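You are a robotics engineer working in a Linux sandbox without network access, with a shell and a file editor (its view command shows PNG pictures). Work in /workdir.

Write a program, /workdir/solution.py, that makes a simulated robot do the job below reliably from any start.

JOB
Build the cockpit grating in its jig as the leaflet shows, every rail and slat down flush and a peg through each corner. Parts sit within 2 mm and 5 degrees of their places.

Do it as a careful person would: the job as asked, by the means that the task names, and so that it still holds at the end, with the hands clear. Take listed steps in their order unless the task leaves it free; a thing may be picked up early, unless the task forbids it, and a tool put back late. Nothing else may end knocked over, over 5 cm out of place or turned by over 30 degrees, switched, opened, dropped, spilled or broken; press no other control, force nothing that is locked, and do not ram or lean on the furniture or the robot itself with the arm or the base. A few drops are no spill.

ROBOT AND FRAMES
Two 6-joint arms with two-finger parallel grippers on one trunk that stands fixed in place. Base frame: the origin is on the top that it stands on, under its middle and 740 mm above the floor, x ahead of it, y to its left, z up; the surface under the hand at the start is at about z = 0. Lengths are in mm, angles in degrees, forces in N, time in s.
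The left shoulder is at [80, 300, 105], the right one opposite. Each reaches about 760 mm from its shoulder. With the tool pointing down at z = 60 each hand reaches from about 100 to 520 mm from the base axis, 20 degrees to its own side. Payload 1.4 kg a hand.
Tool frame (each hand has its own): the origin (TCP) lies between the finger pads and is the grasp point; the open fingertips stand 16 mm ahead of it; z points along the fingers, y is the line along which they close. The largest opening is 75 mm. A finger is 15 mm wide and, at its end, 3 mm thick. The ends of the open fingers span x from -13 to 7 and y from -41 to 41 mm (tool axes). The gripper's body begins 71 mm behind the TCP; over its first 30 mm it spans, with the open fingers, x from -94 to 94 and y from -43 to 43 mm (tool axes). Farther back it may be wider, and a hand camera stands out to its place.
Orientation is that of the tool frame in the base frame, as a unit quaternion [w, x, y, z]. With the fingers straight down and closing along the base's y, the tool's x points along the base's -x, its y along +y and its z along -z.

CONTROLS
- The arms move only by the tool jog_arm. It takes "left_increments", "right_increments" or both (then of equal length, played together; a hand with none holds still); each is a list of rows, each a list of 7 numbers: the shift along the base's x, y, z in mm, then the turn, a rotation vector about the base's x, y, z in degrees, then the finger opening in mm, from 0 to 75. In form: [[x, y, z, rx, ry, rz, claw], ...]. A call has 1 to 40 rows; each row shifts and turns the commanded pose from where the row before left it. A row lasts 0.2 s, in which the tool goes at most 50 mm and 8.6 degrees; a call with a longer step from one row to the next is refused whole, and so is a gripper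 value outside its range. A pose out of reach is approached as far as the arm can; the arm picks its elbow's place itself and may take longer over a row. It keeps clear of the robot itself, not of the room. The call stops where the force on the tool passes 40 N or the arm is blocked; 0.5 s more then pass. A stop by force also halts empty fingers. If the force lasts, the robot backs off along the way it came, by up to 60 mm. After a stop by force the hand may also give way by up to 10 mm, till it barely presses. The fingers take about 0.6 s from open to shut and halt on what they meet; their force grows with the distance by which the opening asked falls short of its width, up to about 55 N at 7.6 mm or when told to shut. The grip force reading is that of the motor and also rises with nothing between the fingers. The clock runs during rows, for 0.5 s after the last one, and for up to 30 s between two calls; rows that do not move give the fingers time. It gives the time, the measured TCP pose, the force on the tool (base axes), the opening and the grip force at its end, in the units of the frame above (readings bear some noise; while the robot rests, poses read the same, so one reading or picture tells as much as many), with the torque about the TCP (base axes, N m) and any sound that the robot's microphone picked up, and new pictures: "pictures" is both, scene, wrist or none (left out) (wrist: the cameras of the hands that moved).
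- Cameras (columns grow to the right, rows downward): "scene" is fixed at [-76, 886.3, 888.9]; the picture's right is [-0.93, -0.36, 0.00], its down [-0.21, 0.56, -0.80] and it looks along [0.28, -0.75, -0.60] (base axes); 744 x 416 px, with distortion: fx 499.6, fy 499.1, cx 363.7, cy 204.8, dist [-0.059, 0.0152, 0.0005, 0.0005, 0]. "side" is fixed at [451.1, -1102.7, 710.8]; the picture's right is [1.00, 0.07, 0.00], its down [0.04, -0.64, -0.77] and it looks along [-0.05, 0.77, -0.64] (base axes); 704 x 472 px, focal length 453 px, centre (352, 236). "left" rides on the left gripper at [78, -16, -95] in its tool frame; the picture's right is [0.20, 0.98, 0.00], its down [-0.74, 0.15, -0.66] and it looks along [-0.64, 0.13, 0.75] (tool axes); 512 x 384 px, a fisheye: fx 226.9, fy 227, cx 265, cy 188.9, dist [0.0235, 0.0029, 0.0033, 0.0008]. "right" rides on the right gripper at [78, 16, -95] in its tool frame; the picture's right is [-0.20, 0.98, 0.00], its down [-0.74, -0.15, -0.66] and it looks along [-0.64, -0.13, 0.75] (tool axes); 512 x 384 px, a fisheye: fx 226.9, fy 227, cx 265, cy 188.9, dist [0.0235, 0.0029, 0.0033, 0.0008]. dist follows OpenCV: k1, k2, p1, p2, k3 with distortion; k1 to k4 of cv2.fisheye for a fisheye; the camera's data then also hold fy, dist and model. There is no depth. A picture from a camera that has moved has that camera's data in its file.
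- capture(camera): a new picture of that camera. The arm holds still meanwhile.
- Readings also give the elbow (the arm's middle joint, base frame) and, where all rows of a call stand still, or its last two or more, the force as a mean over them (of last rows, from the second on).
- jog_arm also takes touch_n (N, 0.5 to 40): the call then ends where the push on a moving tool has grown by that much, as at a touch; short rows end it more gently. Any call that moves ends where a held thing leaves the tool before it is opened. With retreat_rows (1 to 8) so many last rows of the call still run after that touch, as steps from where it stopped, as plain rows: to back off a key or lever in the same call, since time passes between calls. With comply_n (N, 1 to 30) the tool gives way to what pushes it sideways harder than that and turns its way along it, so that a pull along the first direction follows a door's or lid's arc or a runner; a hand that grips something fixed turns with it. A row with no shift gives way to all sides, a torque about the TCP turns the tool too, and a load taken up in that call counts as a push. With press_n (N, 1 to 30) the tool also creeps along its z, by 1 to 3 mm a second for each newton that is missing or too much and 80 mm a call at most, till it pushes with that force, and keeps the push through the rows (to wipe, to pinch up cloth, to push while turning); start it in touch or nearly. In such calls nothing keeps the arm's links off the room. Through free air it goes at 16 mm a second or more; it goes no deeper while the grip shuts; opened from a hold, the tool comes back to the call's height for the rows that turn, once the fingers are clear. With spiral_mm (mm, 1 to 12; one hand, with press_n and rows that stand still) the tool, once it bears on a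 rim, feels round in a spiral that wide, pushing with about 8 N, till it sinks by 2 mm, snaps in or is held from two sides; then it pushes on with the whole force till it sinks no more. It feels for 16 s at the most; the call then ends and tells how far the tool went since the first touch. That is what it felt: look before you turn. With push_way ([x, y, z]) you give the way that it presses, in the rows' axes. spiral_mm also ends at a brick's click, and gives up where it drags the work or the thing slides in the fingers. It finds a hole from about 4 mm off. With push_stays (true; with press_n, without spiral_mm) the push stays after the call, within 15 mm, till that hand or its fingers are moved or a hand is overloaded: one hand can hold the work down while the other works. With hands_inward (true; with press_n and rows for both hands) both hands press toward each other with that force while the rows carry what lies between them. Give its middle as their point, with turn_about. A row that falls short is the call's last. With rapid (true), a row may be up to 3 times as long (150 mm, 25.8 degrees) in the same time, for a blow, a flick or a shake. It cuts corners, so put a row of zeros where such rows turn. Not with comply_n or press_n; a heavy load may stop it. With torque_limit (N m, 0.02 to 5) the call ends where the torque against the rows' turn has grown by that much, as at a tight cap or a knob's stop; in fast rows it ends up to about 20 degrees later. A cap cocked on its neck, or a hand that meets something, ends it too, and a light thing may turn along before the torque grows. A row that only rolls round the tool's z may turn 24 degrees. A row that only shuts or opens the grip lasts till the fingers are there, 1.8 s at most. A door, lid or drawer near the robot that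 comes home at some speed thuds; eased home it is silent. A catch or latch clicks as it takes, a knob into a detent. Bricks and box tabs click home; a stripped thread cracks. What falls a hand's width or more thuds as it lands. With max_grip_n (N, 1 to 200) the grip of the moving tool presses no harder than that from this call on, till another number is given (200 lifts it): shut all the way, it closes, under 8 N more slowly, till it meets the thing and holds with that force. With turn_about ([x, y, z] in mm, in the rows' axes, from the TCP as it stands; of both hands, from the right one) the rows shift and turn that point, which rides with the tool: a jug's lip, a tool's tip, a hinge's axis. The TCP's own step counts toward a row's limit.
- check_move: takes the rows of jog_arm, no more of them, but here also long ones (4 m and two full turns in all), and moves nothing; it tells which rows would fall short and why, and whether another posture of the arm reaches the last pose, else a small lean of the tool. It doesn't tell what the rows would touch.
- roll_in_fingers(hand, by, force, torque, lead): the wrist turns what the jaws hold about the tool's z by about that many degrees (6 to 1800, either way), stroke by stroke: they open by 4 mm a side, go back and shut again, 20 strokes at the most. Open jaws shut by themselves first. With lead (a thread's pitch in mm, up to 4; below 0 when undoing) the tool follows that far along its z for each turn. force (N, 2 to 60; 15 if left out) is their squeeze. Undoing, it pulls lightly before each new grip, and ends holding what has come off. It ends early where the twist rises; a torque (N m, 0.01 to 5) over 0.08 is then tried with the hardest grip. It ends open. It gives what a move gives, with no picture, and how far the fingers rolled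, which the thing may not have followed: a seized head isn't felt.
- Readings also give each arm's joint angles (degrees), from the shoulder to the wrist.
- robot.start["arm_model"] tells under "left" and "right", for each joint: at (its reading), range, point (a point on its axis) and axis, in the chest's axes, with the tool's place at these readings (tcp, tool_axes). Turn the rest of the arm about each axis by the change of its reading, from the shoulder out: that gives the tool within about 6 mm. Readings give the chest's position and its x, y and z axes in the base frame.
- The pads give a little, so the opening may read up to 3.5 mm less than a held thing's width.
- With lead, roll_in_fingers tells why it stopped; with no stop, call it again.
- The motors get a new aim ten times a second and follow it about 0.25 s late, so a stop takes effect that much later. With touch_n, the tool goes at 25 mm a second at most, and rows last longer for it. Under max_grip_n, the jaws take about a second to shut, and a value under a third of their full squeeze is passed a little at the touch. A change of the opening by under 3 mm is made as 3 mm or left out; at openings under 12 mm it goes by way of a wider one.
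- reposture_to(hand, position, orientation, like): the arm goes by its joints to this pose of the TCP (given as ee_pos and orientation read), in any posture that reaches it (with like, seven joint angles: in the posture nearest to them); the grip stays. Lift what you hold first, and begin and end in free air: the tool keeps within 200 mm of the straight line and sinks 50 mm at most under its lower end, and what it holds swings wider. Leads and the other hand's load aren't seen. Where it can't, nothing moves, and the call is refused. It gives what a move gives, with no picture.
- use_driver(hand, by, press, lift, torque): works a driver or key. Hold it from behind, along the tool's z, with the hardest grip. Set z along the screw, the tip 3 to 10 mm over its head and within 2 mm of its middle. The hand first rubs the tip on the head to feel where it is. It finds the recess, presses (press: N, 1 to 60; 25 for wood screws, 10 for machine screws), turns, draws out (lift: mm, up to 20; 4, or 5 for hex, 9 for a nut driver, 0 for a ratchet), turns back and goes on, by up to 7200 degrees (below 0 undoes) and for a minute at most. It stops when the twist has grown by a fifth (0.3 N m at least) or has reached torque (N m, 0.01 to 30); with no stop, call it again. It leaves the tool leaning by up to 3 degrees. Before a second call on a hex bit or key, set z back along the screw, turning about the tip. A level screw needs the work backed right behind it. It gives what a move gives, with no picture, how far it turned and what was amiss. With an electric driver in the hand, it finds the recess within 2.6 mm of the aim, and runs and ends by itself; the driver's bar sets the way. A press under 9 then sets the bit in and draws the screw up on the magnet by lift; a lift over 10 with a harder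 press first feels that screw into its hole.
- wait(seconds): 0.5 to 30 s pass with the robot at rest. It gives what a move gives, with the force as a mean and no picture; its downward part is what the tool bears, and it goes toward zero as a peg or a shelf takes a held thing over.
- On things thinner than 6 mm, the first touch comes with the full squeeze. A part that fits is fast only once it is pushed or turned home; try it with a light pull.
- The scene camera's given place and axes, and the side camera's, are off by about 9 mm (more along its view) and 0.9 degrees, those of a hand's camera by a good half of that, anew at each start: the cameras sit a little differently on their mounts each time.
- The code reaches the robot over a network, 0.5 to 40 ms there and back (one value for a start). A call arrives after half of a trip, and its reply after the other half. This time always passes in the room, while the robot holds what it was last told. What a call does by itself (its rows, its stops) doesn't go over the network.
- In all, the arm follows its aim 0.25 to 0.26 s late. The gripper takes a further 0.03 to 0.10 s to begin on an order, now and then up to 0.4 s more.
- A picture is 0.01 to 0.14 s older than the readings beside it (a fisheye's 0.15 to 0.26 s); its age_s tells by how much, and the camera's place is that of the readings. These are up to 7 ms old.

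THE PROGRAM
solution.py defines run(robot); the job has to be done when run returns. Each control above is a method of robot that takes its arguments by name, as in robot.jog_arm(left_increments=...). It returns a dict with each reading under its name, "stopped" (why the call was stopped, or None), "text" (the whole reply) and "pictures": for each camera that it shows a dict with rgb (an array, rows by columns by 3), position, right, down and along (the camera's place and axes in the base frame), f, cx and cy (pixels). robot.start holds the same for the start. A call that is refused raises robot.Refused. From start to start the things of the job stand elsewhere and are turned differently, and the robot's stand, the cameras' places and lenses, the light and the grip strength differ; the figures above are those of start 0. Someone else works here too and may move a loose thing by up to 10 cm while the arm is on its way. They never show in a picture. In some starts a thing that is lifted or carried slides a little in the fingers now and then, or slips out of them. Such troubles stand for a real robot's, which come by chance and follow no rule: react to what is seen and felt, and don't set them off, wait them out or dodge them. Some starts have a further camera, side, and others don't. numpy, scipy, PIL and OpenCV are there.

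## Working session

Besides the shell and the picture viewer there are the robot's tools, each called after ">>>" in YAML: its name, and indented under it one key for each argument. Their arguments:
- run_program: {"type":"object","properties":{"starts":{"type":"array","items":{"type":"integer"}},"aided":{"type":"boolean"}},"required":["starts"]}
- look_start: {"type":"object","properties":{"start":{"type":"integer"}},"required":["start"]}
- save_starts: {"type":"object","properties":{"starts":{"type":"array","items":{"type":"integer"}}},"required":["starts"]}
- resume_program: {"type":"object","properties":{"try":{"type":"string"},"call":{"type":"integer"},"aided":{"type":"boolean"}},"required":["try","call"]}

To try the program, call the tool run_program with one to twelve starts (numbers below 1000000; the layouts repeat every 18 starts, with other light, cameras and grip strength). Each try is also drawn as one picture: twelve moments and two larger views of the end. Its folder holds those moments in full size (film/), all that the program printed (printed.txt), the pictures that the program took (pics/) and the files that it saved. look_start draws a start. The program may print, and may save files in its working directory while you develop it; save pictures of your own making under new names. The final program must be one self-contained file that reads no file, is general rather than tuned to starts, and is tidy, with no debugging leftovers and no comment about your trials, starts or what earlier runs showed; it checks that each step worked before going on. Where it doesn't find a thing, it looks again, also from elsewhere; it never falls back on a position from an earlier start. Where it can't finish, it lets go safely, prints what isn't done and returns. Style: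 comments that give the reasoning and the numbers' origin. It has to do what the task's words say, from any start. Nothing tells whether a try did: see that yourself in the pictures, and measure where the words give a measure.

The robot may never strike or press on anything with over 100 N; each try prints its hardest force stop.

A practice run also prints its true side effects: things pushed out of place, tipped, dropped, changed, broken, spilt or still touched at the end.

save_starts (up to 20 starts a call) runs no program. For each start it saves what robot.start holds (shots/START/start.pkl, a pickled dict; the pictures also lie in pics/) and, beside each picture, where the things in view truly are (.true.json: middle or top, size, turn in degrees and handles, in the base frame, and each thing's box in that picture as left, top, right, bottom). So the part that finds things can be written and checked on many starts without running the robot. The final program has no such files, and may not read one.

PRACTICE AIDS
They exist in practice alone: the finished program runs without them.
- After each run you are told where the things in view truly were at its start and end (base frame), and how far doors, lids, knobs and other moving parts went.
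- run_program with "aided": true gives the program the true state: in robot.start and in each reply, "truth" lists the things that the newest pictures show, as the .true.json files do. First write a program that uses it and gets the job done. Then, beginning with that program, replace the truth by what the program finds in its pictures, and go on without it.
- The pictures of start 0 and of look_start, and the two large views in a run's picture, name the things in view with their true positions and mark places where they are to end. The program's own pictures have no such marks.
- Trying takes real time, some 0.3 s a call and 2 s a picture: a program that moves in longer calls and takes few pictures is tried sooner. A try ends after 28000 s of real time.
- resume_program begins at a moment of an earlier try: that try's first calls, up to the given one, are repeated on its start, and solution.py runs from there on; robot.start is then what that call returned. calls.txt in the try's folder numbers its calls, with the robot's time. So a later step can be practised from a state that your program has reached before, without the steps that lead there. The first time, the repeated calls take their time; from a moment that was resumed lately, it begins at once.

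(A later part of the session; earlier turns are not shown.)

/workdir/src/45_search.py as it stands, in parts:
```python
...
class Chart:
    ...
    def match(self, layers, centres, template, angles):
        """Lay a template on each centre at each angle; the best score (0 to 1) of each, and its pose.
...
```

```bash
cd /workdir && cat > dev/v.sh <<'EOF'
#!/bin/bash
# compact log: v.sh RUN START [from-call] [to-call]
awk -v a=${3:-0} -v b=${4:-99999} '{ if (match($0,/#[0-9]+/)) n=substr($0,RSTART+1,RLENGTH-1)+0; if (n>=a && n<=b) print }' /workdir/runs/$1_start$2/out.txt | sed -E "s/'l\([-0-9,]*\)[0-9./]*',? ?//; s/\[\]//; s/ +/ /g; s/0\. /0 /g" | cut -c1-${W:-170}
EOF
chmod +x dev/v.sh; dev/v.sh 024 0 | grep -v "look [0-9]* drift [0-9. ]*$"
```

```text
#50 t79 SURVEYED absent {} leads fingers []
#50 t79 FETCH lr(358,-29) right tip [29.5 -0 4.2] tilt 0 askew 0 spots 0 q [ 41. 35. -7. -31. 1. -37.]
 look 52 drift 0.22 0.3 ['cp(542,-658)0.50/19']
 look 54 drift 0.21 0.6 ['cp(542,-658)0.38/16']
 glide miss 0.5 
 gripped 31.5
 look 60 drift 0.17 0.6 hold [-0.6 0.0 -0.7|-0.6 0.5 0.1] 0.68/96 ['cp(542,-658)0.53/15']
#60 t110 PUTIN long rail 0 gap 9.0 q [ 31. 30 -2. -30 -0 -29.]
 look 62 drift 0.16 0.5 hold [-0.6 0.2 -0.4|-0.1 0.2 0.1] 0.71/98 
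 #62 t112 WORK (-1, 1)
 look 64 drift 0.12 0.2 hold [-0.6 0.2 -0.4|0.1 0.2 0.2] 0.62/96 ['cp(542,-658)0.53/18']
 at [-3.9 4.7 21.5|6.9 0.9 0.0]
 glide miss 1.3 
 look 68 drift 0.17 1.1 hold [-0.4 0.4 -0.5|0.9 0.4 0.2] 0.61/98 ['cp(542,-658)0.46/16']
 END [0.9 0.4 -0.6|0.8 -0.5 -0.1] F [4.3, 2.4, 5.3]
 #72 t129 ACCEPT? lr(387,-101) [1. 0.2] ('truth', [394.0, -100.0, 22.0], 0, [12.0, 32.0])
#72 t129 FETCH lr(392,42) right tip [-25.5 0 4.5] tilt 10 askew 0 spots 0 q [ 47. 45. -27. -28. -7. -49.]
 look 74 drift 0.09 0.6 ['cs(745,-490)0.53/34', 'cp(542,-658)0.47/16']
 look 76 drift 0.07 0.1 ['cs(745,-490)0.43/32', 'cp(542,-658)0.47/15']
 glide miss 1.3 
 gripped 31.5
 look 82 drift 0.05 0.3 hold [-0.5 0.0 1.7|-0.3 0.4 -0.1] 0.72/143 ['cs(745,-490)0.52/34', 'cp(542,-658)0.50/13']
#82 t140 PUTIN long rail 1 gap 9.0 q [ 4. 9. 24. -46. -1. -2.]
 look 84 drift 0.14 0.6 hold [-0.7 0.0 1.8|-0.1 0.4 -0.1] 0.66/140 
 #84 t144 WORK (1, 1)
 look 86 drift 0.08 0.3 hold [-0.6 0.1 1.5|-0.0 0.4 0.0] 0.61/141 
 at [2.4 3.7 20.0|6.9 -0.9 0.0]
 glide miss 0.7 
 look 92 drift 0.40 1.1 hold [-0.8 0.2 1.0|-0.0 0.9 0.1] 0.61/141 
 END [-0.7 -0.8 -0.3|0.0 0.6 -0.2] F [2.7, 0.8, 4.7]
 #96 t163 ACCEPT? lr(387,-281) [1.1 0.1] ('truth', [394.0, -281.0, 22.0], 0, [12.0, 32.0])
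#96 t163 FETCH sr(303,-486) right tip [-25.5 0 4.5] tilt 10 askew 0 spots 0 q [-36. 9. 28. -44. -9. -57.]
 glide miss 1.2 
 gripped 31.2
 look 105 drift 0.14 0.1 hold [1.5 -0.0 0.2|-0.2 -0.0 -0.2] 0.76/136 
#105 t176 PUTIN short rail 1 gap 9.0 q [ 13. 46. -31. -20 10 78.]
 look 107 drift 0.15 0.7 hold [1.6 -0.0 -0.1|-0.1 -0.1 -0.1] 0.61/135 
 #107 t183 WORK (1, -1)
 look 112 drift 0.10 0.6 hold [1.6 0.1 -0.2|0.0 -0.0 -0.2] 0.60/132 
 at [5.4 -5.7 25.6|-0.4 -1.6 -0.0]
 glide miss 1.9 
 look 118 drift 0.44 2.2 hold [2.8 0.5 -2.0|0.5 0.0 -0.2] 0.42/117 ['sr(519,-193)0.42/117']
 END [-2.3 0.8 0.7|-0.8 0.3 -0.1] F [0.1, 0.5, 3.9]
 #122 t206 ACCEPT? sr(519,-192) [1.7 1.4] ('truth', [526.0, -191.0, 22.0], 0, [12.0, 32.0])
#122 t206 FETCH sr(156,-488) right tip [12.5 0 4.2] tilt 0 askew -0 spots 0 q [-59. 4. 34. -41. -0 19.]
 look 124 drift 0.08 0.8 ['cs(378,-466)0.54/91']
 look 126 drift 0.04 0.1 ['cs(378,-466)0.52/99']
 glide miss 0.6 
 gripped 31.2
 look 133 drift 0.11 0.6 hold [0.3 -0.1 1.1|-0.4 -0.0 0.1] 0.64/120 
#133 t222 PUTIN short rail 0 gap 9.0 q [ 14. -13. 46. -35. 1. -103.]
 look 135 drift 0.12 0.3 hold [0.2 -0.0 1.1|-0.4 -0.1 -0.0] 0.58/121 
 #135 t225 WORK (-1, -1)
 look 137 drift 0.16 0.4 hold [0.2 0.0 1.0|-0.7 -0.0 0.0] 0.50/119 ['sr(252,-186)0.50/119']
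 at [-3.4 -3.9 23.2|0.7 1.2 0.0]
 glide miss 1.0 
 look 140 drift 0.32 1.8 hold [0.3 -0.0 0.9|-0.6 0.2 0.0] 0.53/119 ['cp(543,-657)0.47/17', 'sr(257,-190)0.53/119']
 END [1.0 0.6 -0.6|0.0 -0.2 -0.1] F [1.0, -0.3, 8.3]
 #144 t241 ACCEPT? sr(256,-189) [ 0.5 -0.4] ('truth', [264.0, -190.0, 22.0], 0, [12.0, 32.0])
#144 t241 FETCH cp(210,-277) right tip [-4. 0 19.2] tilt 0 askew -0 spots 0 q [ 2. -16. 48. -35. 0 -23.]
 look 146 drift 0.06 0.5 ['cs(378,-466)0.51/11']
 glide miss 0.8 
 gripped 10.3
 look 153 drift 0.12 0.6 hold [1.4 -0.5 -0.3|0.3 -0.7 0.0] 0.47/8 
#153 t252 PUTIN corner peg 0 gap 9.0 q [ -1. -6. 36. -32. 1. -28.]
 look 155 drift 0.18 0.4 hold [1.7 -0.6 -0.1|0.3 -1.3 0.0] 0.05/9 
 #155 t254 WORK (1, -1)
 look 157 drift 0.08 0.4 hold [1.6 -0.7 0.0|0.4 -1.1 0.0] 0.11/10 
 at [3.8 -1.0 31.5|-0.1 -12.5 -0.6]
 glide miss 1.2 
 look 160 drift 0.22 1.4 hold [1.6 -0.7 -0.0|0.4 -1.1 0.0] 0.10/2 
 END [-2.9 -0.0 8.6|0.5 0.5 0.5] F [2.0, -0.2, 13.9]
 #162 t267 WORK (-1, -1)
 look 164 drift 0.20 0.4 hold [1.7 -0.7 -0.1|0.4 -1.1 0.0] 0.00/9 ['cs(745,-489)0.41/15']
 at [-1.9 0.9 30.8|0.1 12.6 0.1]
 glide miss 0.9 
 look 168 drift 0.10 1.3 hold [1.7 -0.7 -0.1|0.4 -1.1 0.0] 0.00/2 
 END [-3.0 -1.6 -0.6|-0.5 1.0 0.1] F [-0.8, -0.4, 4.0]
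 #170 t281 WORK (1, -1)
 look 172 drift 0.11 0.5 hold [1.8 -0.7 -0.1|0.4 -1.4 0.0] 0.03/9 
 at [4.2 -1.2 32.3|0.0 -13.2 -0.0]
 glide miss 0.5 
 look 177 drift 0.12 0.6 hold [1.8 -0.7 -0.1|0.4 -1.4 0.0] 0.00/2 
 END [-1.9 -1.4 -1.1|-0.7 1.0 0.2] F [1.0, 0.3, 5.3]
 look 181 drift 0.19 0.4 ['cs(378,-466)0.48/11']
 #181 t296 ACCEPT? cp(256,-280) [0.2 0.4] ('truth', [264.0, -281.0, 29.0], 0, [12.0, 46.0])
#181 t296 FETCH cp(234,-615) right tip [-4. 0 19.2] tilt 0 askew -0 spots 0 q [-55. 24. 5. -32. -0 74.]
 look 183 drift 0.05 0.6 ['cp(234,-615)0.52/34']
 look 185 drift 0.08 0.7 ['cp(234,-615)0.46/37']
 glide miss 2.2 [1.2 -1.1 -1.4|0.2 0.1 0.1]
 gripped 10.6
 look 193 drift 0.10 0.3 hold [-1.7 -0.2 0.8|0.1 -0.3 0.0] 0.40/10 
#193 t311 PUTIN corner peg 2 gap 9.0 q [ 8. 42. -27. -18. -0 98.]
 look 195 drift 0.28 1.0 hold [-1.7 -0.3 0.8|0.1 -0.4 0.0] 0.03/10 ['cs(521,-408)0.50/24']
 #195 t315 WORK (-1, -1)
 look 198 drift 0.23 0.5 hold [-1.9 -0.3 0.7|0.1 -0.4 0.0] 0.05/9 ['cs(521,-408)0.52/30']
 at [-4.3 4.3 31.0|0.7 12.9 0.3]
 glide miss 1.6 
 look 204 drift 0.28 2.9 hold [-1.9 -0.3 0.7|0.1 -0.4 0.0] 0.00/1 ['sr(520,-191)0.41/17']
 END [-0.8 0.2 -0.8|0.1 0.2 -0.0] F [5.5, 0.7, 8.6]
 #208 t333 ACCEPT? cp(519,-281) [ 0.9 -0.9] ('truth', [526.0, -281.0, 29.0], 0, [12.0, 46.0])
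#208 t333 FETCH cp(385,-623) right tip [-5.6 0 20 ] tilt 10 askew -0 spots 0 q [-36. 38. -14. -29. -10 105.]
 look 210 drift 0.09 0.9 ['cp(256,-280)0.54/16']
 look 213 drift 0.12 0.5 ['cp(385,-623)0.41/34', 'cp(256,-280)0.49/17']
 glide miss 1.0 
 gripped 10.3
 look 219 drift 0.13 0.4 hold [-0.5 0.1 -0.1|-0.1 -0.2 -0.0] 0.13/6 ['cp(256,-280)0.50/18']
#219 t346 PUTIN corner peg 3 gap 9.0 q [ 32. 49. -37. -18. -9. 104.]
 look 221 drift 0.44 1.6 hold [-0.5 0.1 -0.1|-0.0 -0.2 -0.0] 0.51/5 
 #221 t351 WORK (-1, -1)
 look 226 drift 0.05 0.8 hold [-0.6 0.2 -0.1|-0.1 -0.2 -0.0] 0.00/5 
 at [-4.8 1.4 29.8|0.9 13.0 0.1]
 glide miss 1.2 
 look 231 drift 0.35 2.7 hold [-0.6 0.2 -0.1|-0.1 -0.2 -0.0] 0.20/1 ['j(388,-190)0.49/146', 'sr(520,-191)0.35/100']
 END [-0.1 0.9 -0.7|0.0 0.1 -0.1] F [3.1, 3.1, 7.6]
 look 235 drift 0.16 0.6 ['j(388,-190)0.53/179', 'sr(520,-191)0.42/119', 'cp(520,-101)0.32/22']
 #235 t370 ACCEPT? cp(520,-101) [ 0.9 -0.6] ('truth', [526.0, -101.0, 29.0], 0, [12.0, 46.0])
#235 t370 FETCH cp(543,-657) right tip [ 4.7 0 19.5] tilt 51 askew 0 spots 0 q [-28. 58. -43. -51. -42. -46.]
 glide miss 1.1 
 gripped 10.6
 look 248 drift 0.31 1.1 hold [-0.1 0.0 -0.6|-0.1 -0.1 0.1] 0.33/23 ['cp(542,-657)0.33/23']
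#248 t390 PUTIN corner peg 1 gap 5.5 q [ 69. 8. 30 -30 -50 -102.]
 look 250 drift 0.20 0.7 hold [-0.2 0.1 -0.8|-0.1 0.1 0.1] 0.79/21 ['cs(431,-700)0.54/48', 'cp(520,-100)0.50/13']
 #250 t395 WORK (-1, -1)
 look 252 drift 0.12 0.8 hold [-0.3 0.1 -0.9|0.1 0.1 -0.1] 0.55/21 ['cp(520,-100)0.54/15']
 at [-2.4 -0.3 31.4|-0.2 12.6 0.2]
 glide miss 1.0 
 look 255 drift 0.58 2.1 hold [-0.4 0.2 -0.9|0.0 0.2 -0.0] 0.10/1 ['lb(489,135)0.54/53', 'lr(387,-280)0.54/60', 'cp(256,-280)0.21/14']
 END [-0.6 0.1 1.7|-0.1 0.4 0.2] F [-0.3, -0.1, 8.6]
 look 259 drift 0.18 0.9 ['cs(745,-489)0.48/21', 'cp(256,-280)0.49/13', 'cp(256,-99)0.40/28']
 #259 t409 ACCEPT? cp(256,-99) [0.1 2.6] ('truth', [263.0, -99.0, 29.0], 0, [12.0, 46.0])
#260 t418 END cpu 49 mem 212 open {'corner peg': [1], 'long bearer': [0, 1, 2], 'cross slat': [0, 1, 2, 3, 4]}
```

```bash
cd /workdir && wc -l src/*.py dev/*.py && cat dev/v.sh dev/build.py
```

```text
   234 src/10_frames.py
   244 src/20_shapes.py
   330 src/30_vision.py
   152 src/40_scene.py
   270 src/45_search.py
   154 src/50_arm.py
   139 src/55_room.py
   238 src/60_plan.py
    48 src/65_fitting.py
   372 src/70_job.py
    26 dev/base0.py
     6 dev/build.py
    22 dev/col.py
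    54 dev/kin.py
    30 dev/layouts.py
    11 dev/lib.py
   113 dev/mock.py
    13 dev/mont.py
    37 dev/plib.py
    40 dev/t1.py
    17 dev/t10.py
    11 dev/t11.py
     9 dev/t12.py
     9 dev/t13.py
    10 dev/t14.py
    34 dev/t15.py
    15 dev/t16.py
     7 dev/t17.py
    26 dev/t18.py
    11 dev/t19.py
    13 dev/t2.py
     8 dev/t20.py
    18 dev/t3.py
    48 dev/t4.py
    33 dev/t5.py
    16 dev/t6.py
    38 dev/t7.py
    15 dev/t8.py
    19 dev/t9.py
    92 dev/trace.py
     8 dev/up.py
    28 dev/vis0.py
   200 dev/vis1.py
    24 dev/x1.py
    15 dev/x2.py
    13 dev/x3.py
    12 dev/x4.py
    14 dev/x5.py
    13 dev/x6.py
    19 dev/x7.py
    16 dev/x8.py
    35 dev/x9.py
   183 dev/x_base.py
    36 dev/y1.py
  3598 total
#!/bin/bash
# compact log: v.sh RUN START [from-call] [to-call]
awk -v a=${3:-0} -v b=${4:-99999} '{ if (match($0,/#[0-9]+/)) n=substr($0,RSTART+1,RLENGTH-1)+0; if (n>=a && n<=b) print }' /workdir/runs/$1_start$2/out.txt | sed -E "s/'l\([-0-9,]*\)[0-9./]*',? ?//; s/\[\]//; s/ +/ /g; s/0\. /0 /g" | cut -c1-${W:-170}
import sys,glob
def source(): return '\n\n'.join(open(f).read().rstrip()+'\n' for f in sorted(glob.glob('/workdir/src/*.py')))
if __name__=='__main__':
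    s=source()
    for f in sys.argv[1:]: s+='\n\n'+open(f).read()
    open('/workdir/solution.py','w').write(s);compile(s,'solution.py','exec')
```

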